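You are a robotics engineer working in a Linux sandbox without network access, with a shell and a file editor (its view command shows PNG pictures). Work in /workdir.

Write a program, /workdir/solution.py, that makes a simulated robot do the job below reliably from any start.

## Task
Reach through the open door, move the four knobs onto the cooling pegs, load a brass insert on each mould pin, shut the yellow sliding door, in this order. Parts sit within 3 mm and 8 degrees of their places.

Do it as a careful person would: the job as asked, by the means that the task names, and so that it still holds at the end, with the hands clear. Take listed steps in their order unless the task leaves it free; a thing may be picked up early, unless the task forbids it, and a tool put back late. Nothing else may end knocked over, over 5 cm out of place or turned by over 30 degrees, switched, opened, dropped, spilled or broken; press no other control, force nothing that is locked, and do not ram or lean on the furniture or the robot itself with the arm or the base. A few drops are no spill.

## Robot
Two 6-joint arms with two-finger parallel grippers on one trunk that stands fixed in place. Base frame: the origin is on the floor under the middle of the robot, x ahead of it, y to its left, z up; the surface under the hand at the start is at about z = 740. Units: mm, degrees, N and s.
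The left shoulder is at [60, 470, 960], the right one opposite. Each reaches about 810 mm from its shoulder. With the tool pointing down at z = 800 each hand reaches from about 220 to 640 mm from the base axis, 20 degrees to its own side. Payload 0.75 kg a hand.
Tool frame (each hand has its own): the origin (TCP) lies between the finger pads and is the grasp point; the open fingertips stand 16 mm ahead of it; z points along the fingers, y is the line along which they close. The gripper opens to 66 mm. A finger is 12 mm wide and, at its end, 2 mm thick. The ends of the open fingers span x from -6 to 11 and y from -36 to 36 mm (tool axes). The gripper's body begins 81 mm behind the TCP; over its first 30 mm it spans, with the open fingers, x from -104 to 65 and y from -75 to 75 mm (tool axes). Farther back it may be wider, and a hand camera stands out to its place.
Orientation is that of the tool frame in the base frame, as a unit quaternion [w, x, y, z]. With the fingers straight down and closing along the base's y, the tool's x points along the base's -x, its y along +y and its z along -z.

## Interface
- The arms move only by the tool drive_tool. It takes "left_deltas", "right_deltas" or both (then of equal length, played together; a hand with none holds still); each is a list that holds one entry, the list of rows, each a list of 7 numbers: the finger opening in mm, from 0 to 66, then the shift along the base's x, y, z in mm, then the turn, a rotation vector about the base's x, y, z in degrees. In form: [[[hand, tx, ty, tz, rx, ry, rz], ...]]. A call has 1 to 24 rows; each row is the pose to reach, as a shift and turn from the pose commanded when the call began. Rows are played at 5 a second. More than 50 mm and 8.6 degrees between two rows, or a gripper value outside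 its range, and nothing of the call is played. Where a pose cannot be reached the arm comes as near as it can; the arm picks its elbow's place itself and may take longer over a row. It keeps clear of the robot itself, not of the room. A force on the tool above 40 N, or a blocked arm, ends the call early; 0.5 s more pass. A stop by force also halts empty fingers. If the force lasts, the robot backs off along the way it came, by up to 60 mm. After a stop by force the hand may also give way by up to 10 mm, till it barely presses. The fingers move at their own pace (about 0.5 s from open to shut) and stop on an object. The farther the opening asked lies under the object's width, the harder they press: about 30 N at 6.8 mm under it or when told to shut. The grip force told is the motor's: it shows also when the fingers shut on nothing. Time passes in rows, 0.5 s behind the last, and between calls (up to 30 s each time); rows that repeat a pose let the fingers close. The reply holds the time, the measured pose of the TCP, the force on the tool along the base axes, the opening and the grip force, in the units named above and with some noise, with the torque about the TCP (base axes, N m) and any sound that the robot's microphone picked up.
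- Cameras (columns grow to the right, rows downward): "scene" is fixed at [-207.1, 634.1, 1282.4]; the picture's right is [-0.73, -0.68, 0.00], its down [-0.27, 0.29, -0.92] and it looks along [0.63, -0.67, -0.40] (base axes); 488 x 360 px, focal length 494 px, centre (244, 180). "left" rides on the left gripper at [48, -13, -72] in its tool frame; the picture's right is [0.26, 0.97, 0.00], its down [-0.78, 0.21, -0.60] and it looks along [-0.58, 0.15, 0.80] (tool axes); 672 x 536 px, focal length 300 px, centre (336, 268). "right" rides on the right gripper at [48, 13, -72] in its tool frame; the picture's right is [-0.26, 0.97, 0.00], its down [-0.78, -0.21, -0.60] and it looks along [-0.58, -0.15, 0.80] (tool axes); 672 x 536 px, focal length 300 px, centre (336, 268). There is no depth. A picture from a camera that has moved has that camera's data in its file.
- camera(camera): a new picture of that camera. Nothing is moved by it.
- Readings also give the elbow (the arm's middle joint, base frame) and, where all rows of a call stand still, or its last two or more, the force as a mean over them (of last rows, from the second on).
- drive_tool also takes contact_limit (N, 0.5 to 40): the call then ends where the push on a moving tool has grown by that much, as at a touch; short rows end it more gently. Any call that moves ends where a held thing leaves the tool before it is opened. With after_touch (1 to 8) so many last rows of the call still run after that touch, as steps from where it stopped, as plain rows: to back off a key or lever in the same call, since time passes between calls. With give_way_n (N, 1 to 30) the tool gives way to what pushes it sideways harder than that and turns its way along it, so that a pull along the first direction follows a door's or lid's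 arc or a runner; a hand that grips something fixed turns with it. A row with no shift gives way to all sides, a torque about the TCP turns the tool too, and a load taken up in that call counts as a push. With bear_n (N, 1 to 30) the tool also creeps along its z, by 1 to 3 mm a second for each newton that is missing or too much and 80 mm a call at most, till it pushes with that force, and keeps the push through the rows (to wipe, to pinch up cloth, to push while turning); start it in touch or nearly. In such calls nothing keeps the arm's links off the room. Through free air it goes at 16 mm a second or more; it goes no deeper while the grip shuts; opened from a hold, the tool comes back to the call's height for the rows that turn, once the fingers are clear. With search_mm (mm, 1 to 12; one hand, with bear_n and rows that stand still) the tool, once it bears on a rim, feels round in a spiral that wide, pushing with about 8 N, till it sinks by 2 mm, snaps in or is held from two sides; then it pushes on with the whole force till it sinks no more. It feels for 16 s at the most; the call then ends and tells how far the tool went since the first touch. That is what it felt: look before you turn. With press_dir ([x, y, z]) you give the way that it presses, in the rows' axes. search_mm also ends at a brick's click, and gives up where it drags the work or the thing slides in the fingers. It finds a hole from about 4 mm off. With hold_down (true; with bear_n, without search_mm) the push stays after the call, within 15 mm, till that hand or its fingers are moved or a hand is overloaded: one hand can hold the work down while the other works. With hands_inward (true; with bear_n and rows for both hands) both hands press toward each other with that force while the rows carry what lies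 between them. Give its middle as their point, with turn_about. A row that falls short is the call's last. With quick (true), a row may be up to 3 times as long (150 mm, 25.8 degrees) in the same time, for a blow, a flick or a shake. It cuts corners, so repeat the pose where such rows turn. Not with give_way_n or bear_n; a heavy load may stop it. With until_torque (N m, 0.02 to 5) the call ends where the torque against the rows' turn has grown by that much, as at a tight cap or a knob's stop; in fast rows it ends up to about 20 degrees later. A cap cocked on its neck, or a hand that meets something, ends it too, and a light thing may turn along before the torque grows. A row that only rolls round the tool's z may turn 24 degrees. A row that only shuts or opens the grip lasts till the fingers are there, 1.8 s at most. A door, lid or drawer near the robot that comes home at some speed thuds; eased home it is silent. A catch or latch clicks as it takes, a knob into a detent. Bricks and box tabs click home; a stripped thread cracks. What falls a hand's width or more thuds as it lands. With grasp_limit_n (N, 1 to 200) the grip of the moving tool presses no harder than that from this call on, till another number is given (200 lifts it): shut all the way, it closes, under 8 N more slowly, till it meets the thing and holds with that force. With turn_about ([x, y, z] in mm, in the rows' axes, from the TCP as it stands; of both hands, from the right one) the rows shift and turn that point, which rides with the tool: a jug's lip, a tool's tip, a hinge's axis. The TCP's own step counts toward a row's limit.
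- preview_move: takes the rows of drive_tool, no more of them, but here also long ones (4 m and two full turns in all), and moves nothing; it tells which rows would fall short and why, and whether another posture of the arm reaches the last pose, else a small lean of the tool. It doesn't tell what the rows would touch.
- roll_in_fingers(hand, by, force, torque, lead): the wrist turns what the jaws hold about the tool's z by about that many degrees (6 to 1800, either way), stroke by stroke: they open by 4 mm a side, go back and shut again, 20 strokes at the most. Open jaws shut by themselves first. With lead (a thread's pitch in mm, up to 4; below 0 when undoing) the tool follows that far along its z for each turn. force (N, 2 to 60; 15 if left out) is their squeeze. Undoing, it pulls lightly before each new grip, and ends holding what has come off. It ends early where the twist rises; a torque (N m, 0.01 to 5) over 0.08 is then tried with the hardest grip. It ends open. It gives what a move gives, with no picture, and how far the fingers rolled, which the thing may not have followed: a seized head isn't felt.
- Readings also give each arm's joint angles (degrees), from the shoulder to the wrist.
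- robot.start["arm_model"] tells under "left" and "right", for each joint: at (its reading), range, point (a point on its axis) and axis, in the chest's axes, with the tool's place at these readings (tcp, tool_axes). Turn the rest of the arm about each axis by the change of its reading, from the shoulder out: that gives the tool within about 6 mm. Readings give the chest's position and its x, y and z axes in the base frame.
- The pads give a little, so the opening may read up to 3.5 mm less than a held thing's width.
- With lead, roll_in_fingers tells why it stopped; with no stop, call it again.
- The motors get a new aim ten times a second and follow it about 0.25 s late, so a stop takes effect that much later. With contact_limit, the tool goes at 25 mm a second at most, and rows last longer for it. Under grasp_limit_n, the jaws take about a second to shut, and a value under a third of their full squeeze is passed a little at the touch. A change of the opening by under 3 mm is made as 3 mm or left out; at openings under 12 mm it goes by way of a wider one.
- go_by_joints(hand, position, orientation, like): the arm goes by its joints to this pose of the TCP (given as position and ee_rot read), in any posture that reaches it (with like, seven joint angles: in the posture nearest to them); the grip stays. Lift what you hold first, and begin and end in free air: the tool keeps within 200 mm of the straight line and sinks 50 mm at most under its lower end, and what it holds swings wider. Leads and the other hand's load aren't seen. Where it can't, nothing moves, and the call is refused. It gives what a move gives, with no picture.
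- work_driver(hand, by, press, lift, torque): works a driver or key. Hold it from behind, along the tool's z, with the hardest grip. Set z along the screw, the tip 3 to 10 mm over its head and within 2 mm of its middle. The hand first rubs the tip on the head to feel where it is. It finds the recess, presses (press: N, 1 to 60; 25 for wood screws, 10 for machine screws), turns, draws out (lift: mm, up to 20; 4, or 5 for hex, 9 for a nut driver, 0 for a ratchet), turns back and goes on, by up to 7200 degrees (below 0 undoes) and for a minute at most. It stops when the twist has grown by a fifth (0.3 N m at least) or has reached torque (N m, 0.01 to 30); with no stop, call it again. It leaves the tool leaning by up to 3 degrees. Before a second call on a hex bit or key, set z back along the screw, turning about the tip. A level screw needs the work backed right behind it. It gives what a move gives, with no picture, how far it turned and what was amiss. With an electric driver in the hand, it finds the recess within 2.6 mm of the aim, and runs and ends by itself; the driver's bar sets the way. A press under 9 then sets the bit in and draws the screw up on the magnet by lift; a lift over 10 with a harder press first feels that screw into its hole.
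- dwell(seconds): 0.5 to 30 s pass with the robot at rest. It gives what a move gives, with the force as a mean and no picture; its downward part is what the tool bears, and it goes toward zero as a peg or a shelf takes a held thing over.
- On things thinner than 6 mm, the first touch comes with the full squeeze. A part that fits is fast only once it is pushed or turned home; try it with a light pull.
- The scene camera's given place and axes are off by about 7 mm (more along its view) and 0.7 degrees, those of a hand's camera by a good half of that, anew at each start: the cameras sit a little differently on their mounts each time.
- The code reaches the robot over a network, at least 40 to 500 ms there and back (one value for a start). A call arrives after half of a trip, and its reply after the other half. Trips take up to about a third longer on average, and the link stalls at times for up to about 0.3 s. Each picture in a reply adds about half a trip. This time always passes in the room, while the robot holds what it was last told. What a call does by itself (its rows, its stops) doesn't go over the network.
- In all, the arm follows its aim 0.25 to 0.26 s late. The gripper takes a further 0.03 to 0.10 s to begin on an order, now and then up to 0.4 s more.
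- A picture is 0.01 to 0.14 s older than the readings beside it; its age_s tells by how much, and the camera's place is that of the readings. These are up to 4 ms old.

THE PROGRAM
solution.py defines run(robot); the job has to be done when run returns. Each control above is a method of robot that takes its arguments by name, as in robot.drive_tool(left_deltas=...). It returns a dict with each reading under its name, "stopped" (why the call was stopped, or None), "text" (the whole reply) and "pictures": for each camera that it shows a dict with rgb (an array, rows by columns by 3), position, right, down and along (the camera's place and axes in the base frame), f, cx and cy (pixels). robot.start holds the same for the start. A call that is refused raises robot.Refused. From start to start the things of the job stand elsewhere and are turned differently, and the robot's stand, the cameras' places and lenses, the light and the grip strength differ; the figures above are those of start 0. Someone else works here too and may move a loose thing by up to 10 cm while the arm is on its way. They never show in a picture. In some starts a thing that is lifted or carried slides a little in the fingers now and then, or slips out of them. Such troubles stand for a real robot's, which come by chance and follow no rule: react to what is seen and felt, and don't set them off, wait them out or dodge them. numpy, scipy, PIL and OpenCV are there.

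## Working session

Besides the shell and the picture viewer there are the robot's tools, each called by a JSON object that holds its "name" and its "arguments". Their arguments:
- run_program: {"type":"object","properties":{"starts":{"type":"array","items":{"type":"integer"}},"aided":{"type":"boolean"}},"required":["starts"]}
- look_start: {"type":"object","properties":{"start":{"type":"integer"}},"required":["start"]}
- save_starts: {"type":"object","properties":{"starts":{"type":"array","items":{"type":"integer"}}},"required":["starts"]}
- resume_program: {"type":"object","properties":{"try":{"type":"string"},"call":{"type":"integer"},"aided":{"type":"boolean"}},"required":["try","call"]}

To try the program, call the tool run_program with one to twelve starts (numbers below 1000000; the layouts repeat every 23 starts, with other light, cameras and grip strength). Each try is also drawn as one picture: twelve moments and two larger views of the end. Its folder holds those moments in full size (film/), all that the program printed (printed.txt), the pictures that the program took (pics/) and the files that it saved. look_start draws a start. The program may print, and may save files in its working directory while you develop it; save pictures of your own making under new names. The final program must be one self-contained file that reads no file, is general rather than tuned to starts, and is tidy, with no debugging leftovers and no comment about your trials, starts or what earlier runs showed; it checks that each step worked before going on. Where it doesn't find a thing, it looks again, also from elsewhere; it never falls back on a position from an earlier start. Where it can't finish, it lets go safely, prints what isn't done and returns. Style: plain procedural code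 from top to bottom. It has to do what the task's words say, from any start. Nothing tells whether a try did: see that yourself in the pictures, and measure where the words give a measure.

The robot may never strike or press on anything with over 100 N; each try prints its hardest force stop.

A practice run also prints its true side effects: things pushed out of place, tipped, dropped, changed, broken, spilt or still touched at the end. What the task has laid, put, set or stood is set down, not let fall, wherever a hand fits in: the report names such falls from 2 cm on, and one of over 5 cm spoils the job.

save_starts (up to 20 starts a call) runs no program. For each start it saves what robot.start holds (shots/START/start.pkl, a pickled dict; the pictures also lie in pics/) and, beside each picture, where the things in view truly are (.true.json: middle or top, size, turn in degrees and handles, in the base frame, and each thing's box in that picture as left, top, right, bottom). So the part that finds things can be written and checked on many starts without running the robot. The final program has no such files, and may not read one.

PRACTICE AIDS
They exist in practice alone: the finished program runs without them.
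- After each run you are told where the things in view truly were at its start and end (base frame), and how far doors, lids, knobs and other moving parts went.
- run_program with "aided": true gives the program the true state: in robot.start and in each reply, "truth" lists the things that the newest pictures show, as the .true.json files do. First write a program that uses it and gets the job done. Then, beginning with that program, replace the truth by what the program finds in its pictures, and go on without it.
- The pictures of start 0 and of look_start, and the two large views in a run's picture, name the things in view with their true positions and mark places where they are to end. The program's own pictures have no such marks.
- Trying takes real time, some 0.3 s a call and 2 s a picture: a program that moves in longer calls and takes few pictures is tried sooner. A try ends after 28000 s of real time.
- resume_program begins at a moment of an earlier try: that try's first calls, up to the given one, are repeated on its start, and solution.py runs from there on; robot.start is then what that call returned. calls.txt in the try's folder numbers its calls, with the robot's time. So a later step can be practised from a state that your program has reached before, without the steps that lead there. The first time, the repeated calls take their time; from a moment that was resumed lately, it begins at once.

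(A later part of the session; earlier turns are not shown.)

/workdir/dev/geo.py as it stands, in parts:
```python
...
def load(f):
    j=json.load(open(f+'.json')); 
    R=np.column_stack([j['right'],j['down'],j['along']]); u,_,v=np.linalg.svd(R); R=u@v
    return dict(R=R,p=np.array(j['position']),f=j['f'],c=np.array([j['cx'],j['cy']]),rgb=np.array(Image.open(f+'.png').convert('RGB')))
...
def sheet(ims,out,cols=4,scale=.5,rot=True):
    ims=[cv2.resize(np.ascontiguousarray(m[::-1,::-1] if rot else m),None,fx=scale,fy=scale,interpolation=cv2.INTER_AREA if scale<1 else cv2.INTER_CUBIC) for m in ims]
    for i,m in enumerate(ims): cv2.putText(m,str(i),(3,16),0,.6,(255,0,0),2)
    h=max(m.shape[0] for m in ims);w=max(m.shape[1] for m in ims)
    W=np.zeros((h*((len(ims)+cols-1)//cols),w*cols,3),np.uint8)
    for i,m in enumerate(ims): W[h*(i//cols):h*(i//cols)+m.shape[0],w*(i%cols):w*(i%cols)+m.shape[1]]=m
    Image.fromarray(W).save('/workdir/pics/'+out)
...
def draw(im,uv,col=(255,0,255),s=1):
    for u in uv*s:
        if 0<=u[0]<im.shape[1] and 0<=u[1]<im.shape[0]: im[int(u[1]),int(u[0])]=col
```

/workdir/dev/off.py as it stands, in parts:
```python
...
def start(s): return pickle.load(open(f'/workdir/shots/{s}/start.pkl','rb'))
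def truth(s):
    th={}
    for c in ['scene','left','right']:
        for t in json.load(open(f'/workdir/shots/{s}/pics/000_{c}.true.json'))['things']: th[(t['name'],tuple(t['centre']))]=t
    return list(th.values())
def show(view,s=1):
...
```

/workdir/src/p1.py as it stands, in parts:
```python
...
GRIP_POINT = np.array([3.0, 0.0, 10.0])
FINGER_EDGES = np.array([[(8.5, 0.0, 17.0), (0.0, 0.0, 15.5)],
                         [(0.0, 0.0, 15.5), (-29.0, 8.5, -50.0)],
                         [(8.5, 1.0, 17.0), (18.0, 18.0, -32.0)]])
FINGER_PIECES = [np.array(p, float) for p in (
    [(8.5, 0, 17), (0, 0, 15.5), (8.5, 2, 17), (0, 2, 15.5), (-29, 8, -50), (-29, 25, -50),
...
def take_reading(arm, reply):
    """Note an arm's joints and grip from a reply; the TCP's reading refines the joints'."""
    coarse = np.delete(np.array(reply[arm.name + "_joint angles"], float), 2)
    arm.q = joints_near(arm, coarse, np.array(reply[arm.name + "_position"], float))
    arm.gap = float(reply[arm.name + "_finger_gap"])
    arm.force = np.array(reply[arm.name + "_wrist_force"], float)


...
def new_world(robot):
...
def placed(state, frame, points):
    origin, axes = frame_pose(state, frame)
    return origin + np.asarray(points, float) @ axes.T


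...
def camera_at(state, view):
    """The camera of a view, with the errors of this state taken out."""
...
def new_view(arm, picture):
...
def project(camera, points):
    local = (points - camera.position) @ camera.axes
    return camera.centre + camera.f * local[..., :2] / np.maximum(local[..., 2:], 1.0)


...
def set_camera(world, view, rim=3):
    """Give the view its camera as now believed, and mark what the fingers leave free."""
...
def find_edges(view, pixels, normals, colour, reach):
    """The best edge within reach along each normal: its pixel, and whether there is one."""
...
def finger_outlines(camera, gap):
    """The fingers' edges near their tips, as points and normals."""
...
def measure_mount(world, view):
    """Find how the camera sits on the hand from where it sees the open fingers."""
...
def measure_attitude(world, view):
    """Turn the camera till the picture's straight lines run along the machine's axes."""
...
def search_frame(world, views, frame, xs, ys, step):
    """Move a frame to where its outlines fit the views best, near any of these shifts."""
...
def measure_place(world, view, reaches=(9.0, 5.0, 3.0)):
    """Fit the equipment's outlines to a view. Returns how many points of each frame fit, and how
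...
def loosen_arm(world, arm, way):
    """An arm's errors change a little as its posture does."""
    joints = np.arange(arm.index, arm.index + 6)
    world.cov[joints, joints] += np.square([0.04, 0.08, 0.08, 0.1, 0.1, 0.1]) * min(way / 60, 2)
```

```bash
cd /workdir; sed -n 308,352p src/p1.py; echo -----; cat dev/off.py dev/geo.py dev/t14.py dev/base1.py; cat tab.py
```

```text
            for pose, low, high in boxes], cones


def distance_to(obstacles, points):
    """Signed distance from each point to the nearest obstacle."""
    boxes, cones = obstacles
    flat = points.reshape(-1, 3)
    nearest = np.full(len(flat), np.inf)
    for origin, axes, middle, half in boxes:
        out = np.abs((flat - origin) @ axes - middle).T - half[:, None]
        nearest = np.minimum(nearest, np.sqrt((np.maximum(out, 0) ** 2).sum(0))
                             + np.minimum(out.max(0), 0))
    for middle, axis, half, foot, top in cones:
        offset = flat - middle
        along = offset @ axis
        radius = foot + (top - foot) * np.clip(0.5 + along / (2 * half), 0, 1)
        side = np.sqrt(np.maximum(np.einsum("ij,ij->i", offset, offset) - along ** 2, 0)) - radius
        end = np.abs(along) - half
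        nearest = np.minimum(nearest, np.hypot(np.maximum(side, 0), np.maximum(end, 0))
                             + np.minimum(np.maximum(side, end), 0))
    return nearest.reshape(points.shape[:-1])


def floor_under(world, points):
    """Height of the surface that a part at each of these points would rest on."""
    points = np.asarray(points, float)
    height = np.full(points.shape[:-1], TABLE_Z)
    for name in ("sill", "bed", "runners", "slide", "mould", "cooling", "rack"):
        frame, low, high, _ = BOXES[name]
        origin, axes = frame_pose(world.state, frame)
        local = ((points - origin) @ axes)[..., :2]
        over = np.all((local >= low[:2]) & (local <= high[:2]), axis=-1)
        height = np.where(over, np.maximum(height, high[2]), height)
    return np.where(points[..., 0] < DECK[1][0], DECK[1][2], height)


# ---------------------------------------------------------------------------------------------
# Pictures: outlines and the edges found along them
# ---------------------------------------------------------------------------------------------
def new_view(arm, picture):
    axes = picture_axes(picture) @ arm.mount[1].T
    q = joints_near(arm, arm.q, np.array(picture["position"]) - axes @ arm.mount[0], axes)
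    rgb = np.asarray(picture["rgb"], np.float32)[..., :3]
    return SimpleNamespace(arm=arm, q=q, gap=arm.gap, f=float(picture["f"]),
                           centre=np.array([picture["cx"], picture["cy"]], float),
-----
import sys,pickle,time,json,glob
import numpy as np
from geo import sheet,draw,pics,Image,cv2
from types import SimpleNamespace
for f in sorted(glob.glob('/workdir/src/p[0-9].py')): exec(compile(open(f).read(),f,'exec'))
np.set_printoptions(precision=2,suppress=True,linewidth=170)
def start(s): return pickle.load(open(f'/workdir/shots/{s}/start.pkl','rb'))
def truth(s):
    th={}
    for c in ['scene','left','right']:
        for t in json.load(open(f'/workdir/shots/{s}/pics/000_{c}.true.json'))['things']: th[(t['name'],tuple(t['centre']))]=t
    return list(th.values())
def show(view,s=1):
    im=cv2.resize(np.clip(255*(view.rgb/255)**.75,0,255).astype(np.uint8),None,fx=s,fy=s,interpolation=cv2.INTER_CUBIC)
    if hasattr(view,'free'):
        cs,_=cv2.findContours(view.free,cv2.RETR_LIST,cv2.CHAIN_APPROX_NONE)
        for c in cs: draw(im,c[::3,0]+.5,(0,200,255),s)
    if hasattr(view,'debug'):
        px,ed,fo,no=view.debug[:4]; ok=fo&(abs(((px-ed)*no).sum(1))<1.5)
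        for p,o in zip(px*s,ok): cv2.circle(im,(int(p[0]),int(p[1])),1,(0,255,0) if o else (255,0,0),-1)
    return im
import numpy as np, json, cv2, pickle
from scipy.spatial.transform import Rotation as Rot
from scipy.optimize import least_squares
from PIL import Image
np.set_printoptions(precision=2,suppress=True,linewidth=160)
def load(f):
    j=json.load(open(f+'.json')); 
    R=np.column_stack([j['right'],j['down'],j['along']]); u,_,v=np.linalg.svd(R); R=u@v
    return dict(R=R,p=np.array(j['position']),f=j['f'],c=np.array([j['cx'],j['cy']]),rgb=np.array(Image.open(f+'.png').convert('RGB')))
def proj(c,P):
    q=(np.asarray(P,float)-c['p'])@c['R']; return q[...,:2]/q[...,2:]*c['f']+c['c']
def ray(c,uv):
    uv=np.asarray(uv,float); d=np.concatenate([(uv-c['c'])/c['f'],np.ones(uv.shape[:-1]+(1,))],-1); return d@c['R'].T
def onpl(c,uv,val,ax=2):
    d=ray(c,uv); return c['p']+d*((val-c['p'][ax])/d[...,ax:ax+1])
def pert(c,x):
    d=dict(c); d['p']=c['p']+x[:3]; d['R']=Rot.from_rotvec(x[3:],degrees=True).as_matrix()@c['R']; return d
def up(uv): return np.array([672,536])-np.array(uv,float)
def cam(p):
    R=np.column_stack([p['right'],p['down'],p['along']]); u,_,v=np.linalg.svd(R)
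    return dict(R=u@v,p=np.array(p['position'],float),f=p['f'],c=np.array([p['cx'],p['cy']],float),rgb=np.array(p['rgb']))
def pics(run): return [e for e in pickle.load(open(f'/workdir/runs/{run}/log.pkl','rb')) if e['kind']=='pic']
def sheet(ims,out,cols=4,scale=.5,rot=True):
    ims=[cv2.resize(np.ascontiguousarray(m[::-1,::-1] if rot else m),None,fx=scale,fy=scale,interpolation=cv2.INTER_AREA if scale<1 else cv2.INTER_CUBIC) for m in ims]
    for i,m in enumerate(ims): cv2.putText(m,str(i),(3,16),0,.6,(255,0,0),2)
    h=max(m.shape[0] for m in ims);w=max(m.shape[1] for m in ims)
    W=np.zeros((h*((len(ims)+cols-1)//cols),w*cols,3),np.uint8)
    for i,m in enumerate(ims): W[h*(i//cols):h*(i//cols)+m.shape[0],w*(i%cols):w*(i%cols)+m.shape[1]]=m
    Image.fromarray(W).save('/workdir/pics/'+out)
def segs(c,minlen=25):
    g=cv2.cvtColor(c['rgb'],cv2.COLOR_RGB2GRAY); g=(255*(g/255.)**.6).astype(np.uint8)
    L=cv2.createLineSegmentDetector().detect(g)[0].reshape(-1,2,2).astype(float)+0.5
    return L[np.linalg.norm(L[:,0]-L[:,1],axis=1)>minlen]
def manh(c):
    L=segs(c); ln=np.linalg.norm(L[:,0]-L[:,1],axis=1)
    d=ray(c,L); n=np.cross(d[:,0],d[:,1]); n/=np.linalg.norm(n,axis=1)[:,None]
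    rng=np.random.default_rng(0); W=rng.uniform(-6,6,(20000,3)); Rs=Rot.from_rotvec(W,degrees=True).as_matrix()
    e=np.abs(np.einsum('kij,nj->kni',Rs,n)).min(2); sc=(np.exp(-(e/0.008)**2)*ln).sum(1); w=W[sc.argmax()]
    for s in [.008,.004,.003]:
        w=least_squares(lambda w:np.abs(Rot.from_rotvec(w,degrees=True).apply(n)).min(1)*np.minimum(ln,120)/60,w,loss='cauchy',f_scale=s).x
    return w
ANG=np.linspace(0,2*np.pi,48,endpoint=False)
def rings(prof,c0,axis=(0,0,1)):
    a=np.array(axis,float); e1=np.cross(a,[0.3,0.9,0.1]); e1/=np.linalg.norm(e1); e2=np.cross(a,e1)
    circ=np.outer(np.cos(ANG),e1)+np.outer(np.sin(ANG),e2)
    return np.concatenate([c0+a*z+circ*r for r,z in prof])
def outline(c,P,step=3):
    uv=proj(c,P); i=cv2.convexHull(uv.astype(np.float32),returnPoints=False)[:,0]; i=np.r_[i,i[0]]
    s=np.r_[0,np.cumsum(np.linalg.norm(np.diff(uv[i],axis=0),axis=1))]; t=np.arange(0,s[-1],step)
    Q=np.column_stack([np.interp(t,s,P[i,k]) for k in range(3)]); q=proj(c,Q); d=np.roll(q,-1,0)-np.roll(q,1,0)
    n=np.column_stack([d[:,1],-d[:,0]]); n/=np.linalg.norm(n,axis=1)[:,None]
    return Q,n*np.sign(((q-q.mean(0))*n).sum())
def samp(F,uv):
    sh=uv.shape[:-1]; uv=(uv.reshape(len(uv),-1,2)-0.5).astype(np.float32)
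    v=cv2.remap(F,uv[...,0],uv[...,1],cv2.INTER_LINEAR,borderMode=cv2.BORDER_REPLICATE); return v.reshape(sh+F.shape[2:])
def draw(im,uv,col=(255,0,255),s=1):
    for u in uv*s:
        if 0<=u[0]<im.shape[1] and 0<=u[1]<im.shape[0]: im[int(u[1]),int(u[0])]=col
from off import *
from scipy.optimize import least_squares
# finger edges: fit over many start pictures
V=[]
for s in range(0,40):
    w=new_world(SimpleNamespace(start=start(s)))
    for a in w.arms:
        v=new_view(a,w.robot.start['pictures'][a.name]); V.append((w,v))
for run in ['006_start6','006_start1','008_start6']:
    L=pickle.load(open(f'../runs/{run}/log.pkl','rb')); w=new_world(SimpleNamespace(start=L[0]['r']))
    for e in L:
        if e.get('tag')=='fingers' and e['r'][e['h']+'_finger_gap']>40:
            a=w.arms[HANDS.index(e['h'])]; take_reading(a,e['r']); V.append((w,new_view(a,e['pic'])))
print(np.mean([v.arm.mount[0]*[1,v.arm.side,1] for w,v in V],0),np.std([v.arm.mount[0]*[1,v.arm.side,1] for w,v in V],0))
cov0=V[0][0].cov.copy()*0+new_world(SimpleNamespace(start=start(0))).cov
for it in range(3):
    G=[];M=[]
    for w,v in V:
        w.state=np.zeros(39); w.cov=cov0.copy(); g=measure_mount(w,v); G.append(g)
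        if g:
            c=camera_at(w.state,v); P,N=finger_outlines(c,v.gap); E,F=find_edges(v,project(c,P),N,-BRIGHT,4.); M.append((w,v,w.state.copy(),E,F,N))
    S=np.array([m[2][m[1].arm.index+6:m[1].arm.index+12] for m in M]); print(np.mean(G),S.mean(0),S.std(0))
    FE0=FINGER_EDGES.copy()
    def res(x):
        global FINGER_EDGES
        FINGER_EDGES=FE0+x[:18].reshape(3,2,3); r=[x[:18]/1.]
        for w,v,st,E,F,N in M:
            c=camera_at(st,v); P,_=finger_outlines(c,v.gap); r.append(((project(c,P)-E)*N).sum(1)[F]/3)
        return np.concatenate(r)
    s=least_squares(res,np.zeros(18),loss='cauchy',f_scale=.4,max_nfev=6); r=res(s.x)*3; print('med',np.median(abs(r)))
    m=S.mean(0)[:3]*[1,0,1]; FINGER_EDGES=FINGER_EDGES-m; print(FINGER_EDGES.round(1).tolist())
ims=[]
for w,v,st,E,F,N in M[::9][:6]:
    w.state=st; set_camera(w,v); im=show(v); P,_=finger_outlines(v.camera,v.gap); draw(im,project(v.camera,P),(255,0,0)); ims.append(im[130:])
print(S[-10:])
sheet(ims,'m.png',2,1,False)
import pickle
PLAY=np.array([0.15,0.8,0.45,0.2,0.25,0.2])
class S: pass
LOG=[]
def init(robot):
    S.r=robot.start; S.grip={'left':66.,'right':66.}; S.robot=robot; S.u={h:np.zeros(6) for h in SH}
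    LOG.append(dict(kind='start',r=robot.start))
def orient(yaw, tilt):
    a, t = np.radians([yaw, tilt])
    z = np.array([np.sin(t)*np.cos(a), np.sin(t)*np.sin(a), -np.cos(t)])
    y = np.array([-np.sin(a), np.cos(a), 0.0])
    return np.column_stack([np.cross(y, z), y, z])
def step(h,p,R,speed=30,**kw):
    p0,R0=pose(S.r,h); q0=ik(h,p0,R0); q1=ik(h,p,R); dq=q1-q0; u=S.u[h]
    want=np.where(abs(dq)>0.04,np.sign(dq)*PLAY,u)
    pa,Ra=fk(h,q0+u); pb,Rb=fk(h,q1+want)
    d=pb-pa; w=Rot.from_matrix(Rb@Ra.T).as_rotvec(degrees=True)
    n=int(min(23,max(2,np.ceil(np.linalg.norm(d)/speed),np.ceil(np.linalg.norm(w)/6))))
    rows=[[S.grip[h],*map(float,d*(i+1)/n),*map(float,w*(i+1)/n)] for i in range(n)]
    S.r=S.robot.drive_tool(**{h+'_deltas':[rows+[rows[-1]]]},**kw)
    q=ik(h,*pose(S.r,h)); un=np.clip(want+q1-q,-PLAY,PLAY)
    S.u[h]=np.where(abs(q-q0)>0.3,np.sign(q-q0)*PLAY,un)
    LOG.append(dict(kind='step',h=h,q0=q0,q1=q1,q=q,u=u,want=want,r=S.r))
    return pose(S.r,h)[0]-p
def move(h,p,R,tol=3,n=4,**kw):
    es=[]
    for i in range(n):
        e=step(h,np.array(p,float),R,**kw); es.append(round(float(np.linalg.norm(e)),1))
        if es[-1]<tol or S.r['stopped']: break
    print(h,np.round(p),es,S.r['stopped'])
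def look(h,tag=''):
    r=S.robot.camera(camera=h)
    LOG.append(dict(kind='pic',h=h,tag=tag,pic=r['pictures'][h],r=S.r,truth=r.get('truth')))
    return r
def grip(h,g,**kw):
    S.grip[h]=float(g); S.r=S.robot.drive_tool(**{h+'_deltas':[[[float(g),0,0,0,0,0,0]]*3]},**kw)
def save():
    pickle.dump(LOG,open('log.pkl','wb'))
def heading(h,p): return np.degrees(np.arctan2(p[1]-SH[h][1],p[0]-SH[h][0]))
def nat(h,p,tilt,dy=0): return np.array(p,float),orient(heading(h,p)+dy,tilt)
import json,pickle,sys
for s in range(int(sys.argv[1]),int(sys.argv[2])):
    d=pickle.load(open(f'shots/{s}/start.pkl','rb'))
    th={}
    for c in ['scene','left','right']:
        for t in json.load(open(f'shots/{s}/pics/000_{c}.true.json'))['things']:
            th[(t['name'],tuple(t['centre']))]=t
    print('==',s,d['left_position'],d['right_position'],d['chest position'],d['arm_model']['left']['point'][1], d['pictures']['scene']['position'])
    for n in ['fluted knob','brass insert','yellow sliding door']:
        print('  ',n[:6],' '.join(f"{[int(x) for x in t['centre']]}{'T%d'%t['tilt'] if t.get('tilt') else ''}{t.get('handles','')}{t.get('now','')}{t.get('axis','')}" for k,t in sorted(th.items()) if k[0]==n))
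    for k in th:
        if k[0] not in ['fluted knob','brass insert','yellow sliding door']: print('   other',th[k])
```

View /workdir/start0/pics/000_scene.png

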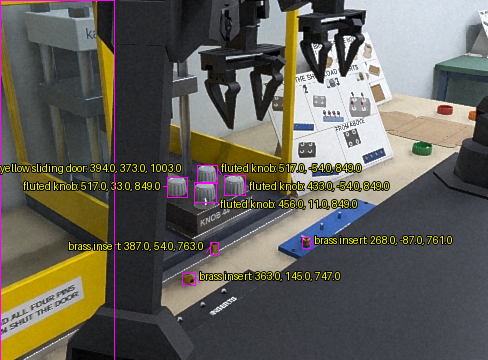

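View /workdir/start0/pics/000_left.png

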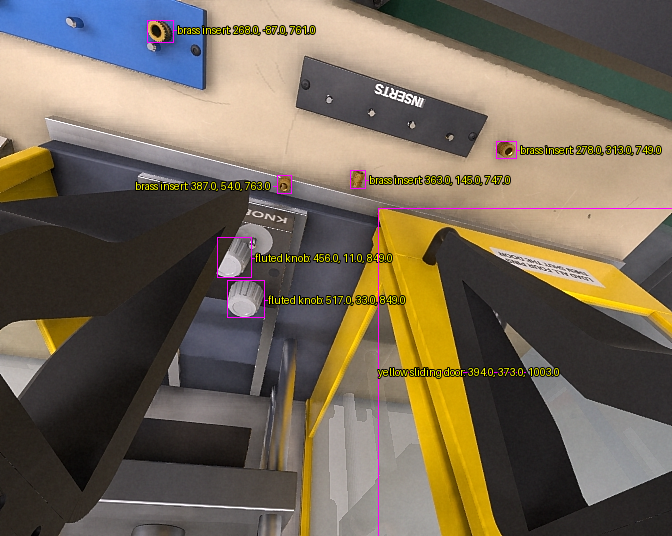

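```bash
cd /workdir/dev; cat > t15.py <<'E'
from off import *
V=[]
for s in range(0,40):
    w=new_world(SimpleNamespace(start=start(s)))
    for a in w.arms:
        v=new_view(a,w.robot.start['pictures'][a.name]); V.append((w,v))
n0=len(V)
for run in ['006_start6','006_start1','008_start6']:
    L=pickle.load(open(f'../runs/{run}/log.pkl','rb')); w=new_world(SimpleNamespace(start=L[0]['r']))
    for e in L:
        if e.get('tag')=='fingers' and e['r'][e['h']+'_finger_gap']>30:
            a=w.arms[HANDS.index(e['h'])]; take_reading(a,e['r']); V.append((w,new_view(a,e['pic'])))
cov0=new_world(SimpleNamespace(start=start(0))).cov
FE0=FINGER_EDGES.copy()
for it in range(4):
    G=[];M=[]
    for w,v in V:
        w.state=np.zeros(39); w.cov=cov0.copy(); g=measure_mount(w,v); G.append(g)
        if g:
            c=camera_at(w.state,v); P,N=finger_outlines(c,v.gap); E,F=find_edges(v,project(c,P),N,-BRIGHT,4.); M.append((w,v,w.state.copy(),E,F,N))
    S=np.array([m[2][m[1].arm.index+6:m[1].arm.index+12] for m in M]); print(np.mean(G),S.mean(0),S.std(0))
    cur=FINGER_EDGES.copy()
    def res(m,x):
        global FINGER_EDGES
        w,v,st,E,F,N=m; st=st.copy(); st[v.arm.index+6:v.arm.index+12]+=x[18:]
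        FINGER_EDGES=cur+x[:18].reshape(3,2,3)
        c=camera_at(st,v); P,_=finger_outlines(c,v.gap); return ((project(c,P)-E)*N).sum(1)[F]
    J=[];R=[]
    for m in M:
        r=res(m,np.zeros(24)); J.append(np.array([(res(m,.01*d)-r)/.01 for d in np.eye(24)]).T); R.append(r)
    n=18+6*len(M); x=np.zeros(n); pw=np.r_[np.full(18,1/2.**2),np.tile([1/3.**2]*3+[1/.3**2]*3,len(M))]; x0=np.r_[(FE0-cur).ravel(),-S.ravel()]
    for k in range(8):
        H=np.diag(pw); b=pw*x0; allr=[]
        for i,(j,r) in enumerate(zip(J,R)):
            ix=np.r_[:18,18+6*i:24+6*i]; rr=r+j@x[ix]; wt=1/(1+(rr/1.)**2)**2/2**2; allr.append(rr)
            H[np.ix_(ix,ix)]+=(j.T*wt)@j; b[ix]-=(j.T*wt)@r
        x=np.linalg.solve(H,b)
    FINGER_EDGES=cur+x[:18].reshape(3,2,3); print('med',np.median(abs(np.concatenate(R))),np.median(abs(np.concatenate(allr))),FINGER_EDGES.round(1).tolist())
print([(v.arm.name,round(v.gap),st[v.arm.index+6:v.arm.index+12].round(1).tolist()) for w,v,st,*_ in M[-12:]], G[n0:])
ims=[]
for w,v,st,E,F,N in M[::9][:4]+M[-2:]:
    w.state=st; set_camera(w,v); im=show(v); P,_=finger_outlines(v.camera,v.gap); draw(im,project(v.camera,P),(255,0,0)); ims.append(im[130:])
sheet(ims,'m.png',2,1,False)
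E
time python3 t15.py
```

```text
0.5217391304347826 [-1.09  0.06 -3.27 -0.05  0.27 -0.02] [3.04 2.3  3.97 0.22 0.11 0.11]
med 0.7809582821020089 0.9131979320969014 [[[8.5, 0.0, 17.0], [0.0, 0.0, 15.5]], [[0.0, 0.0, 15.5], [-29.0, 8.5, -50.0]], [[8.5, 1.0, 17.0], [18.0, 18.0, -32.0]]]
0.5434782608695652 [-0.75  0.13 -3.58 -0.05  0.27 -0.02] [3.29 2.38 3.98 0.23 0.11 0.11]
med 0.7988123646711951 0.924918448233813 [[[8.5, 0.0, 17.0], [0.0, 0.0, 15.5]], [[0.0, 0.0, 15.5], [-29.0, 8.5, -50.0]], [[8.5, 1.0, 17.0], [18.0, 18.0, -32.0]]]
0.5434782608695652 [-0.91 -0.01 -3.36 -0.04  0.27 -0.02] [3.12 2.26 3.76 0.22 0.11 0.11]
med 0.7909470928218669 0.9140133971506597 [[[8.5, 0.0, 17.0], [0.0, 0.0, 15.5]], [[0.0, 0.0, 15.5], [-29.0, 8.5, -50.0]], [[8.5, 1.0, 17.0], [18.0, 18.0, -32.0]]]
0.5 [-1.08  0.06 -3.41 -0.05  0.27 -0.01] [3.09 2.35 4.04 0.22 0.11 0.11]
med 0.7848022633384272 0.9179046745212573 [[[8.5, 0.0, 17.0], [0.0, 0.0, 15.5]], [[0.0, 0.0, 15.5], [-29.0, 8.5, -50.0]], [[8.5, 1.0, 17.0], [18.0, 18.0, -32.0]]]
[('left', 66, [-4.5, 2.8, 5.3, 0.1, 0.4, -0.2]), ('right', 66, [-4.1, 3.9, -0.2, 0.2, 0.3, -0.0]), ('left', 44, [-0.9, 2.8, -4.5, -0.5, 0.2, 0.2]), ('left', 66, [-1.7, 2.7, -2.9, -0.3, 0.4, -0.0]), ('right', 44, [-0.1, 0.1, -9.7, 0.3, 0.0, -0.1]), ('right', 66, [-1.1, 0.0, -8.8, 0.1, 0.3, 0.1]), ('left', 66, [2.4, -2.4, -7.4, -0.4, 0.2, 0.1]), ('right', 66, [1.3, 0.7, 4.4, 0.1, 0.4, -0.1]), ('right', 66, [-1.2, 0.0, -8.5, 0.1, 0.3, 0.1]), ('right', 44, [-0.3, 0.2, -10.3, 0.3, 0.1, -0.1]), ('left', 66, [-1.7, 2.8, -1.8, -0.1, 0.2, -0.0]), ('left', 44, [-0.9, 2.8, -4.2, -0.4, 0.1, 0.2])] [np.True_, np.True_, np.True_, np.True_, np.False_, np.True_, np.False_, np.True_, np.True_, np.True_, np.True_, np.True_]
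real	0m44.232s
user	0m41.409s
sys	0m6.101s
```

```bash
cd /workdir/dev; sed -i 's/FINGER_EDGES=cur/FINGER_EDGES[:]=cur/; /global FINGER_EDGES/d' t15.py; time python3 t15.py
```

```text
0.5217391304347826 [-1.09  0.06 -3.27 -0.05  0.27 -0.02] [3.04 2.3  3.97 0.22 0.11 0.11]
med 0.7809582821020089 0.1761490340751033 [[[8.6, -0.0, 16.5], [-0.1, -0.3, 15.9]], [[-0.2, -0.3, 15.6], [-24.7, 6.4, -52.2]], [[9.2, 1.1, 17.2], [19.7, 19.2, -31.3]]]
1.0 [ 0.5   0.13 -0.35 -0.03  0.17 -0.01] [3.37 2.71 4.25 0.14 0.16 0.25]
med 0.1812676792555407 0.14083350033684083 [[[8.7, -0.7, 15.0], [0.1, -0.9, 14.6]], [[-0.1, -0.9, 15.4], [-23.9, 5.6, -52.1]], [[8.6, 0.5, 16.8], [18.6, 20.4, -31.0]]]
1.0 [-0.13  0.16  0.05 -0.02  0.    0.  ] [3.37 2.7  4.11 0.14 0.16 0.2 ]
med 0.13591241927100728 0.13721548747658094 [[[8.6, -0.7, 15.0], [0.1, -0.9, 14.6]], [[-0.1, -0.9, 15.4], [-23.9, 5.6, -52.1]], [[8.6, 0.5, 16.8], [18.5, 20.5, -30.8]]]
1.0 [-0.17  0.15  0.14 -0.02 -0.    0.01] [3.38 2.6  4.16 0.15 0.16 0.19]
med 0.13391840218685003 0.13519247294341002 [[[8.6, -0.7, 14.9], [0.1, -0.9, 14.6]], [[-0.1, -0.9, 15.4], [-23.9, 5.6, -52.1]], [[8.6, 0.6, 16.8], [18.5, 20.5, -30.8]]]
[('left', 44, [-2.1, 4.0, 2.7, -0.1, -0.1, 0.1]), ('left', 66, [-1.4, 3.8, 1.1, -0.2, -0.2, 0.2]), ('right', 44, [-1.7, -1.2, -3.8, -0.2, -0.1, 0.1]), ('right', 66, [-1.0, -1.0, -5.3, -0.2, -0.2, 0.1]), ('left', 44, [1.5, -1.0, -2.6, -0.2, 0.0, 0.2]), ('left', 66, [2.2, -1.2, -3.8, -0.2, -0.1, 0.2]), ('right', 44, [0.5, -0.3, 9.2, -0.2, 0.3, -0.0]), ('right', 66, [1.1, -0.0, 8.1, -0.1, 0.2, 0.0]), ('right', 66, [-1.0, -1.0, -5.2, -0.2, -0.1, 0.1]), ('right', 44, [-1.7, -1.2, -3.7, -0.2, -0.1, 0.1]), ('left', 66, [-1.5, 3.9, 1.1, -0.2, -0.1, 0.2]), ('left', 44, [-2.1, 4.1, 2.6, -0.1, -0.1, 0.2])] [np.True_, np.True_, np.True_,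 np.True_, np.True_, np.True_, np.True_, np.True_, np.True_, np.True_, np.True_, np.True_]
real	0m44.985s
user	0m42.470s
sys	0m5.789s
```

View /workdir/pics/m.png

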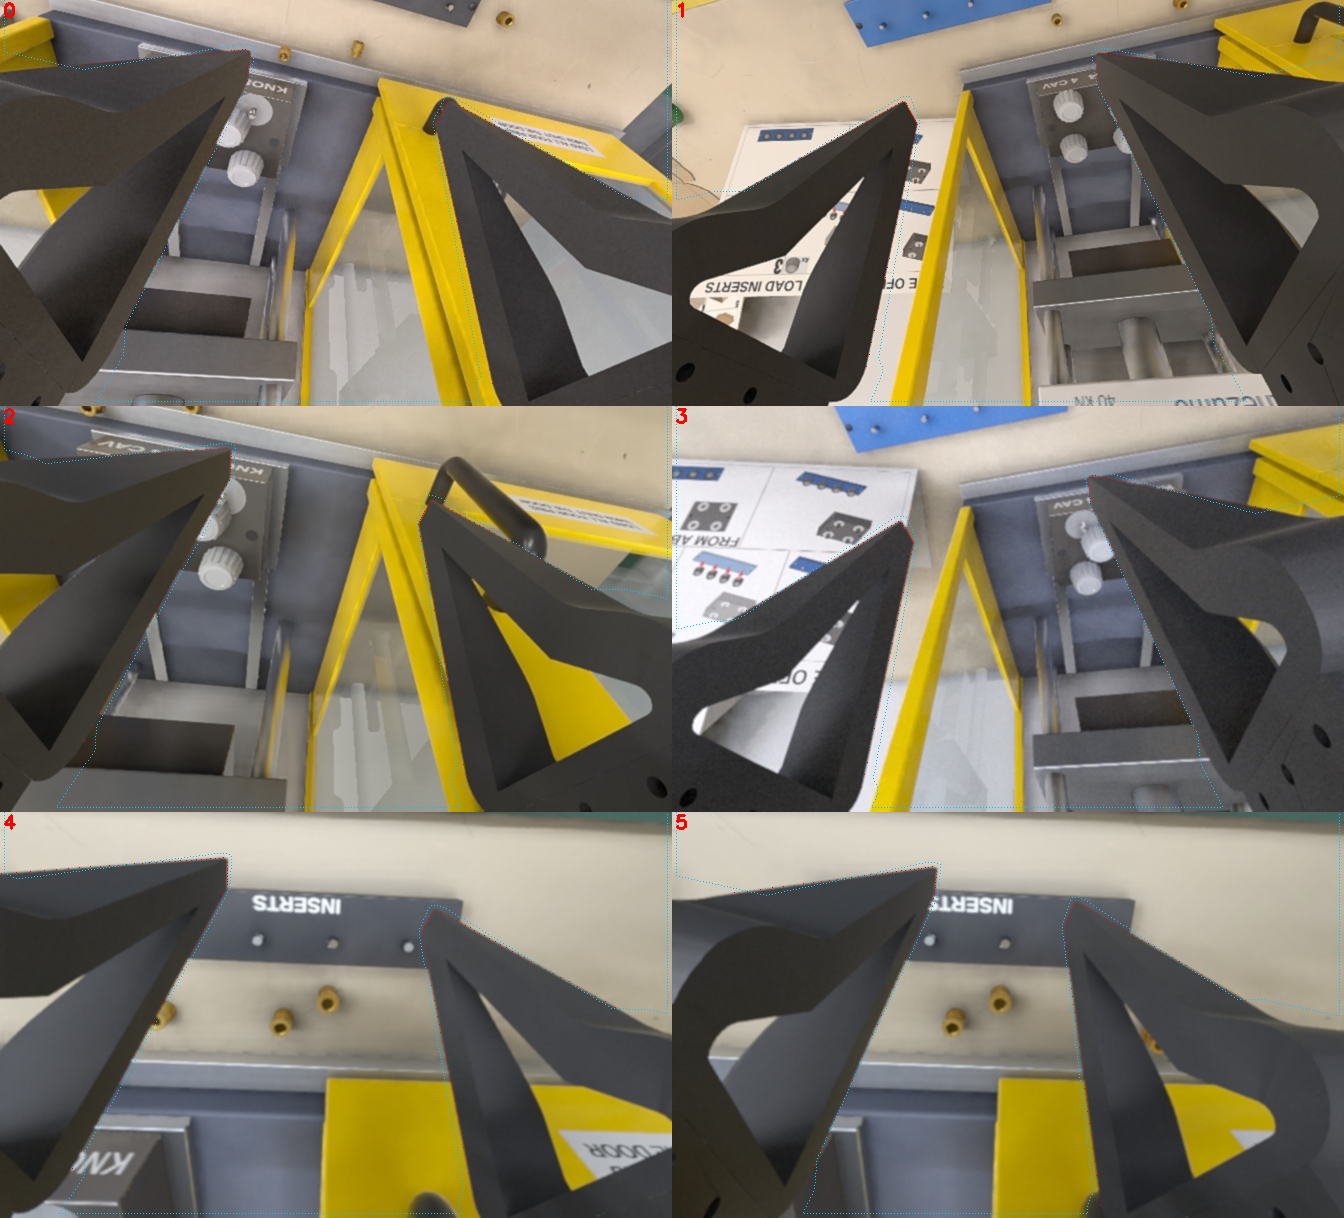

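```bash
cd /workdir; python3 - <<'E'
s=open('src/p1.py').read()
a=s.index('FINGER_EDGES = '); b=s.index('FINGER_PIECES')
s=s[:a]+'''FINGER_EDGES = np.array([[(8.6, -0.7, 14.9), (0.1, -0.9, 14.6)],
                         [(-0.1, -0.9, 15.4), (-23.9, 5.6, -52.1)],
                         [(8.6, 0.6, 16.8), (18.5, 20.5, -30.8)]])
'''+s[b:]
open('src/p1.py','w').write(s)
E
cd dev; cat > t16.py <<'E'
from off import *
def init(st):
    w=new_world(SimpleNamespace(start=st))
    w.state[24:26]=475,0; w.cov[24,24]=w.cov[25,25]=200**2
    V=[new_view(a,st['pictures'][a.name]) for a in w.arms]
    for v in V: measure_mount(w,v); measure_attitude(w,v)
    for v in V: set_camera(w,v)
    search_frame(w,V,'machine',np.arange(425,580,50),np.arange(-200,201,50),50)
    w.cov[24,24]=w.cov[25,25]=15**2
    return w,V
if __name__=='__main__':
  ims=[]
  for s in range(int(sys.argv[1]),int(sys.argv[2])):
    t=time.time(); w,V=init(start(s)); m0=w.state[24:27].copy(); t1=time.time()
    R=[measure_place(w,v,(14.,9.,5.,3.)) for v in V]
    d=[t for t in truth(s) if 'door' in t['name']][0]['centre']
    print(s,m0,w.state[24:27],'err',w.state[24:26]-[d[0]+81,d[1]-383.4],w.state[27:],[[list(x) for x in r.values()] for r in R],round(t1-t,1),round(time.time()-t1,1))
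    ims+=[show(v) for v in V]
  sheet(ims[:6],'m.png',2,1)
E
python3 t16.py 0 12
```

```text
0 [475.    -5.     1.08] [473.13  -8.72   0.44] err [-1.87  1.68] [ 4.42 -0.73  0.21  1.02 -0.38 -0.07  1.39 -0.58 -0.31  3.33  3.17 -0.07] [[[225, 296], [45, 80], [67, 75], [107, 152], [123, 140]], [[220, 280], [48, 78], [182, 184], [59, 102], [24, 24]]] 1.9 0.2
1 [475.    85.     0.33] [479.51  88.76   0.65] err [ 4.51 -0.84] [ 4.04  0.39 -0.46  1.1  -1.03  0.12  1.24  0.97 -0.16  2.75  2.65 -0.08] [[[278, 310], [46, 92], [34, 36], [81, 152], [117, 170]], [[236, 283], [46, 80], [183, 184], [21, 59], [10, 11]]] 1.9 0.2
2 [485.    45.     1.04] [487.29  42.82   0.17] err [12.29  3.22] [ 2.83 -0.29 -0.05  1.58 -0.95 -0.07  1.76  0.73 -0.27  3.13  2.99 -0.08] [[[226, 273], [40, 56], [16, 16], [95, 148], [126, 145]], [[230, 279], [21, 64], [163, 177], [0, 8], [9, 9]]] 1.8 0.2
3 [ 465.   -100.     -0.73] [ 463.51 -103.74   -1.45] err [-11.49   6.66] [ 1.37  0.74  0.03  1.8  -0.76 -0.12  4.37 -2.3  -0.18  3.18 -9.04 -0.06] [[[185, 251], [11, 75], [0, 0], [33, 128], [91, 157]], [[195, 230], [40, 62], [158, 167], [3, 10], [0, 0]]] 1.8 0.2
4 [ 535.   -125.     -1.57] [ 529.37 -114.6    -0.78] err [ 4.37 -4.2 ] [ 8.75 -3.81 -0.46  5.28 -0.61 -0.27  3.94  1.78 -0.3  -5.67 -3.91  0.07] [[[112, 211], [17, 63], [20, 97], [43, 152], [78, 140]], [[257, 343], [49, 107], [180, 184], [89, 152], [0, 65]]] 1.9 0.2
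5 [540.   -90.     4.03] [532.61 -97.91   2.66] err [ 7.61 12.49] [-4.35  2.56 -0.45  2.69  6.22  0.26  3.6   2.13 -0.3   3.96  2.47 -0.08] [[[216, 260], [11, 17], [27, 39], [100, 152], [112, 159]], [[163, 298], [19, 96], [16, 184], [11, 152], [16, 42]]] 1.9 0.2
6 [465.   -15.     0.13] [468.86 -13.89   0.77] err [-6.14 -3.49] [ 4.65 -1.14 -0.19  1.26 -0.53 -0.07  1.94 -0.39 -0.25  3.62  3.12 -0.08] [[[245, 290], [56, 105], [78, 88], [109, 152], [112, 140]], [[232, 285], [49, 102], [183, 184], [33, 63], [16, 16]]] 1.9 0.2
7 [475.   -55.     2.11] [477.85 -59.97   0.91] err [2.85 0.43] [ 2.6  -0.81  0.03  0.75 -0.48 -0.08 -3.34 -1.07 -1.    2.55  2.42 -0.06] [[[195, 263], [47, 89], [0, 0], [46, 113], [110, 155]], [[237, 277], [44, 80], [183, 184], [1, 41], [6, 6]]] 1.8 0.2
8 [470.    -5.    -0.04] [467.3   -7.54  -0.23] err [-7.7   2.86] [ 4.02 -0.24 -0.07  1.48 -0.47 -0.04  1.72  0.24 -0.26  3.17  2.95 -0.07] [[[212, 276], [47, 76], [62, 70], [108, 152], [120, 151]], [[179, 226], [45, 84], [173, 178], [0, 20], [4, 4]]] 1.9 0.2
9 [470.   -10.     1.67] [478.92  -4.67   2.59] err [3.92 5.73] [ 3.46 -0.04  0.53  1.48 -0.47 -0.02  1.43  0.68 -0.23  2.72  2.48 -0.06] [[[209, 258], [44, 73], [26, 26], [67, 146], [109, 141]], [[195, 255], [72, 112], [181, 184], [31, 68], [35, 35]]] 1.8 0.2
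10 [470.   -65.    -1.37] [476.72 -63.53  -0.13] err [ 1.72 -3.13] [ 4.22 -1.06  0.04  1.5  -0.64 -0.1   1.68  0.4  -0.24  3.11  2.97 -0.08] [[[251, 300], [42, 59], [65, 75], [109, 152], [127, 188]], [[191, 240], [41, 117], [145, 153], [0, 0], [17, 17]]] 1.8 0.2
11 [470.    85.    -0.33] [477.42  89.59   0.72] err [ 2.42 -0.01] [ 3.95 -0.74 -0.3   0.72 -0.26 -0.03  1.47 -0.3  -0.23  3.12  3.09 -0.08] [[[286, 324], [63, 103], [108, 115], [115, 152], [132, 155]], [[241, 291], [36, 64], [181, 184], [26, 61], [10, 10]]] 1.8 0.2
```

View /workdir/pics/m.png

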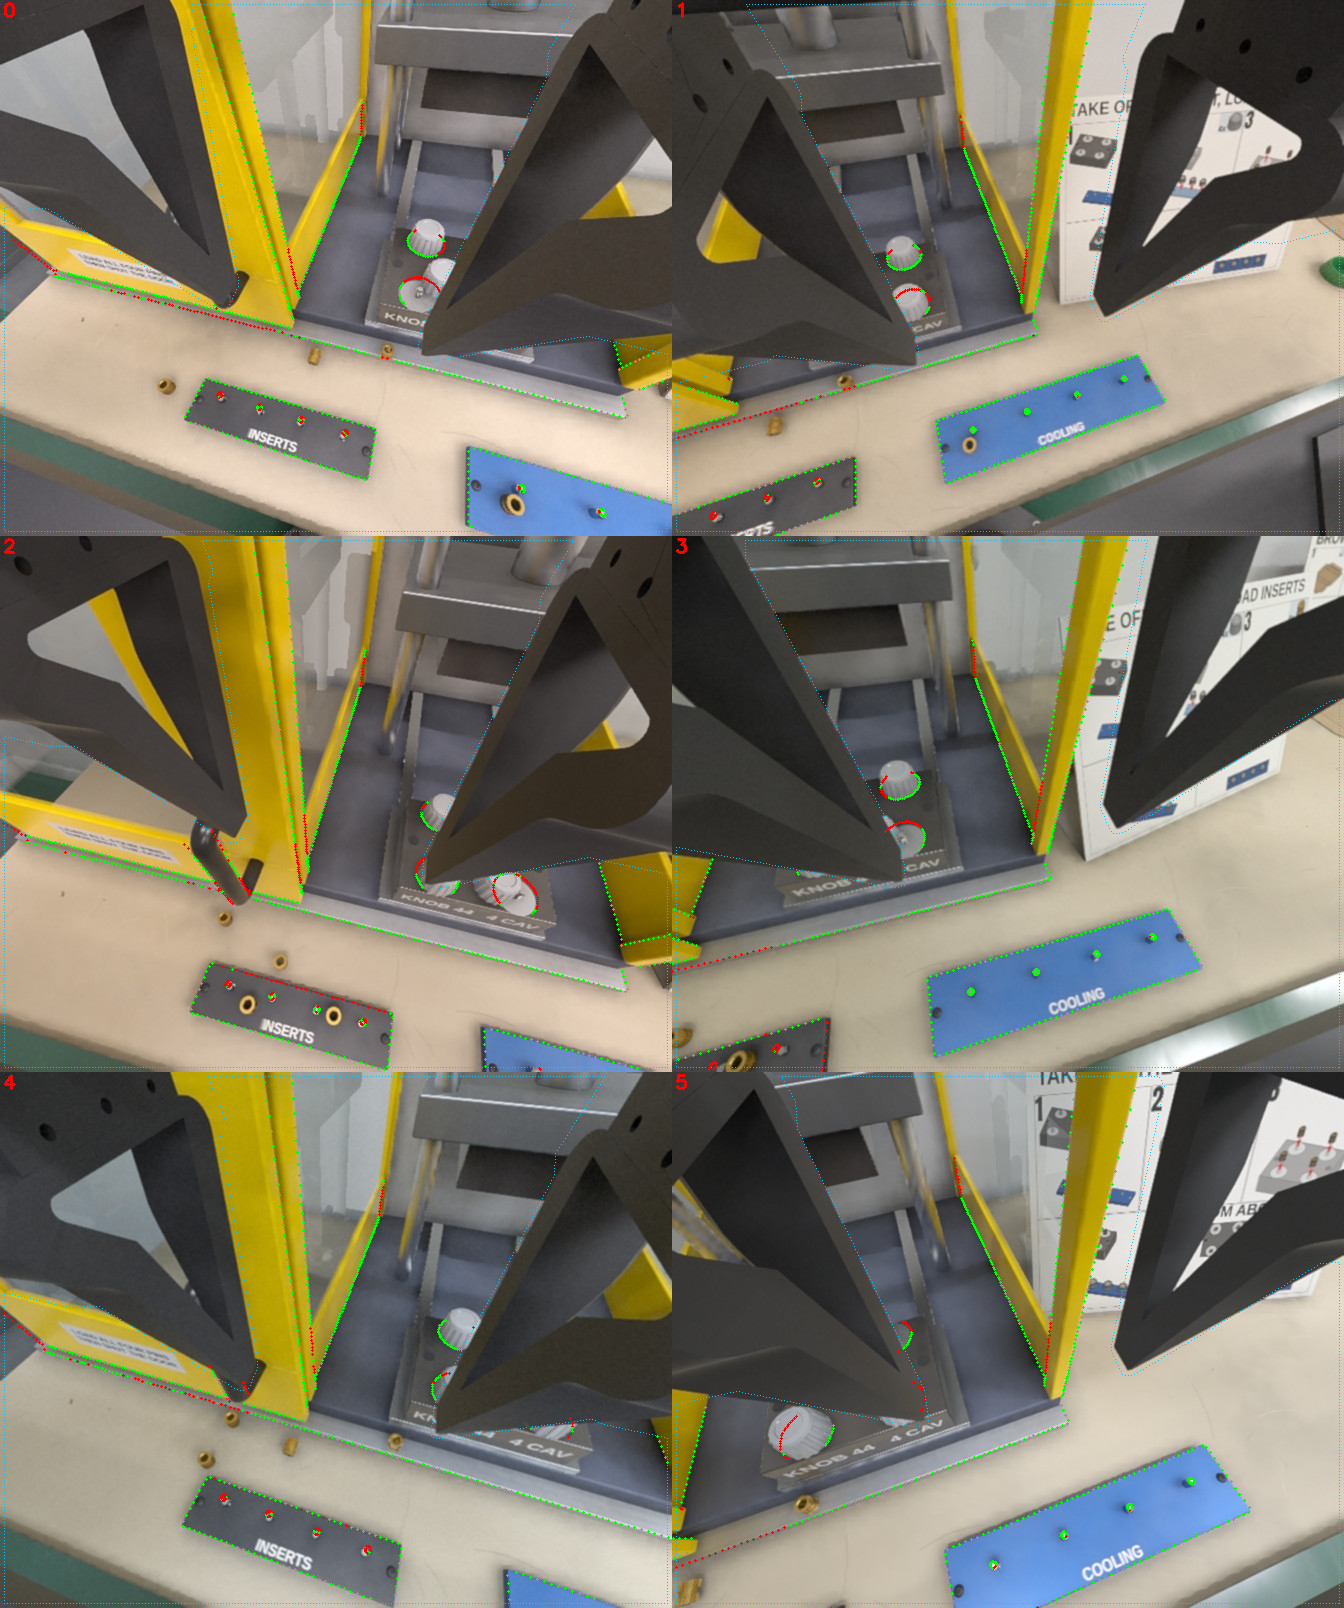

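```bash
cd /workdir/dev; cat > t17.py <<'E'
from t16 import *
import off
def knobs_from(w,th):
    # place true knobs relative to the believed machine frame
    d=[t for t in th if 'door' in t['name']][0]['centre']; o=np.array([d[0]+81,d[1]-383.4,0])
    w.parts=[SimpleNamespace(kind=KNOB if 'knob' in t['name'] else INSERT,axis=UP,centre=placed(w.state,'mould',np.array(t['centre'])-o)) for t in th if 'door' not in t['name']]
def seq(run):
    L=pickle.load(open(f'../runs/{run}/log.pkl','rb')); w,V=init(L[0]['r']); s=int(run.split('start')[1])
    for v in V: knobs_from(w,truth(s)); measure_place(w,v,(14.,9.,5.,3.))
    for e in L:
        if e['kind']=='pic' and e['h']!='scene':
            a=w.arms[HANDS.index(e['h'])]; take_reading(a,e['r']); v=new_view(a,e['pic']); loosen_arm(w,a,100); knobs_from(w,truth(s))
            v.R=measure_place(w,v); V.append(v); v.tag=e['tag']; v.state=w.state.copy()
    return w,V
if __name__=='__main__':
    w,V=seq(sys.argv[1])
    for i,v in enumerate(V[2:]): print(i,v.arm.name,v.tag,[list(x) for x in v.R.values()],v.state[v.arm.index:v.arm.index+6],v.state[24:30])
    sheet([show(V[2+int(i)]) for i in sys.argv[2:]],'m.png',3,.9)
E
python3 t17.py 006_start6 0 2 4 5 6 8 10 20 22
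```

```text
0 left high [[189, 254], [88, 126], [67, 91], [60, 144], [58, 81]] [ 0.43 -0.04 -0.19  1.15  0.94 -0.47] [467.56 -11.82   1.27   3.87  -0.54  -0.07]
1 left mould [[192, 250], [77, 123], [35, 47], [0, 0], [22, 33]] [ 0.09  0.09 -0.33  1.21  0.99 -1.5 ] [468.21 -13.48   0.62   3.25  -0.39   0.08]
2 left mould [[179, 216], [75, 133], [0, 0], [0, 0], [0, 0]] [ 0.04  0.15 -0.51  1.19  1.1  -1.75] [468.87 -14.58   0.35   2.94  -0.62   0.15]
3 left mould [[118, 157], [75, 130], [0, 0], [0, 0], [0, 0]] [ 0.07  0.   -0.32  1.14  1.14 -1.74] [468.6  -14.32   0.34   2.77  -0.76   0.18]
4 left mould [[113, 178], [42, 87], [0, 0], [0, 0], [0, 0]] [ 0.13 -0.01 -0.26  1.03  1.1  -1.78] [468.33 -14.07   0.34   2.72  -0.68   0.15]
5 left mould [[178, 250], [73, 111], [0, 0], [0, 0], [0, 0]] [ 0.2   0.19 -0.54  1.17  1.01 -1.95] [468.8  -14.89   0.13   2.35  -0.94   0.16]
6 left mould [[129, 190], [78, 117], [33, 61], [44, 110], [43, 43]] [ 0.16  0.03 -0.32  0.98  0.88 -1.82] [468.29 -14.28   0.23   2.09  -0.76   0.16]
7 left table [[151, 202], [35, 50], [35, 35], [28, 65], [0, 0]] [ 0.2   0.07 -0.31  0.83  0.86 -2.05] [467.6  -14.15   0.04   1.96  -1.03   0.14]
8 left table [[106, 145], [0, 0], [107, 138], [0, 0], [0, 0]] [ 0.29  0.1  -0.48  0.89  0.95 -1.88] [467.51 -14.33   0.01   2.01  -1.2    0.13]
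9 left table [[90, 118], [43, 72], [0, 0], [80, 133], [23, 28]] [ 0.3  -0.11 -0.13  0.91  0.85 -1.8 ] [467.05 -14.11  -0.09   1.75  -1.14   0.14]
10 left fingers [[77, 87], [38, 55], [0, 0], [79, 143], [7, 7]] [ 0.32 -0.15 -0.07  0.93  0.83 -1.8 ] [466.97 -14.08  -0.11   1.61  -1.18   0.15]
11 left fingers [[16, 23], [7, 10], [0, 1], [86, 150], [8, 8]] [ 0.31 -0.21 -0.04  0.91  0.84 -1.8 ] [466.93 -14.06  -0.11   1.58  -1.23   0.15]
12 left fingers [[15, 23], [0, 0], [0, 1], [88, 152], [11, 11]] [ 0.31 -0.19 -0.03  0.91  0.82 -1.82] [466.92 -14.06  -0.11   1.58  -1.23   0.15]
13 left fingers [[92, 123], [40, 71], [0, 0], [81, 137], [25, 30]] [ 0.32 -0.21 -0.01  0.91  0.83 -1.8 ] [466.91 -14.05  -0.11   1.44  -1.26   0.15]
14 left table [[88, 163], [48, 85], [0, 0], [54, 83], [72, 97]] [ 0.3  -0.27  0.11  1.08  0.85 -2.09] [466.6  -13.83  -0.12   1.43  -1.04   0.16]
15 left table [[267, 340], [69, 114], [0, 0], [81, 134], [101, 143]] [ 0.33 -0.14  0.09  1.02  0.75 -1.98] [466.29 -13.58  -0.12   1.49  -0.91   0.16]
16 right high [[180, 242], [59, 100], [130, 139], [26, 57], [0, 0]] [ 1.49 -0.16 -0.63 -3.24  2.02 -0.64] [469.21 -12.     0.23   1.7   -0.4    0.2 ]
17 right mould [[195, 261], [48, 101], [0, 0], [15, 15], [0, 0]] [ 1.57 -0.25 -0.46 -3.11  2.08 -0.55] [469.92 -11.23   0.3    1.81  -0.13   0.2 ]
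18 right mould [[179, 236], [44, 105], [0, 0], [0, 0], [12, 24]] [ 1.57 -0.21 -0.54 -3.15  2.29 -0.74] [470.97 -10.43   0.42   2.36   0.04   0.21]
19 right mould [[120, 162], [38, 100], [0, 0], [0, 0], [0, 0]] [ 1.55 -0.29 -0.34 -3.17  2.23 -0.91] [471.14 -10.31   0.44   2.12   0.3    0.21]
20 right mould [[111, 173], [28, 83], [0, 0], [0, 0], [16, 21]] [ 1.71 -0.4  -0.06 -3.36  2.15 -0.8 ] [470.66 -10.64   0.38   2.27   0.3    0.25]
21 right mould [[181, 286], [44, 87], [0, 0], [0, 0], [38, 39]] [ 1.73 -0.73  0.6  -3.29  1.32 -0.74] [470.29 -11.32   0.34   2.3    0.25   0.23]
22 right mould [[138, 222], [56, 104], [74, 100], [15, 48], [0, 0]] [ 1.52 -0.9   0.83 -3.47  0.71 -0.86] [469.51 -12.21   0.24   1.97  -0.11   0.25]
23 right table [[136, 181], [31, 51], [119, 136], [0, 0], [0, 0]] [ 1.5  -0.96  0.44 -3.53  0.98 -0.79] [469.62 -11.74   0.25   2.05   0.2    0.23]
24 right table [[76, 94], [33, 53], [79, 92], [0, 0], [0, 0]] [ 1.42 -0.87  0.52 -3.56  0.88 -0.86] [469.73 -11.52   0.27   1.99   0.23   0.23]
25 right table [[64, 120], [22, 76], [53, 70], [0, 0], [0, 0]] [ 1.43 -1.17  1.06 -3.43  0.85 -0.91] [469.46 -11.89   0.24   2.     0.17   0.23]
26 right fingers [[40, 92], [28, 72], [58, 74], [0, 0], [0, 0]] [ 1.44 -1.27  1.13 -3.35  0.86 -0.86] [469.47 -11.9    0.24   1.83   0.16   0.23]
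27 right fingers [[20, 57], [18, 36], [62, 79], [0, 1], [0, 0]] [ 1.44 -1.29  1.16 -3.34  0.79 -0.85] [469.45 -11.91   0.24   1.71   0.18   0.23]
28 right fingers [[26, 36], [0, 1], [60, 78], [11, 16], [14, 14]] [ 1.43 -1.26  1.18 -3.3   0.73 -0.85] [469.41 -11.91   0.23   1.7    0.16   0.23]
29 right fingers [[68, 132], [32, 77], [54, 72], [0, 0], [0, 0]] [ 1.47 -1.26  1.1  -3.29  0.98 -0.85] [469.51 -11.84   0.24   1.51   0.     0.23]
30 right table [[159, 270], [20, 32], [9, 19], [1, 11], [137, 173]] [ 1.47 -1.12  1.08 -3.18  1.15 -1.06] [469.32 -12.06   0.22   1.45  -0.28   0.24]
31 right table [[192, 251], [21, 63], [44, 55], [6, 10], [5, 22]] [ 1.44 -0.86  0.99 -3.35  0.63 -0.92] [469.15 -12.47   0.2    1.85  -0.54   0.25]
```

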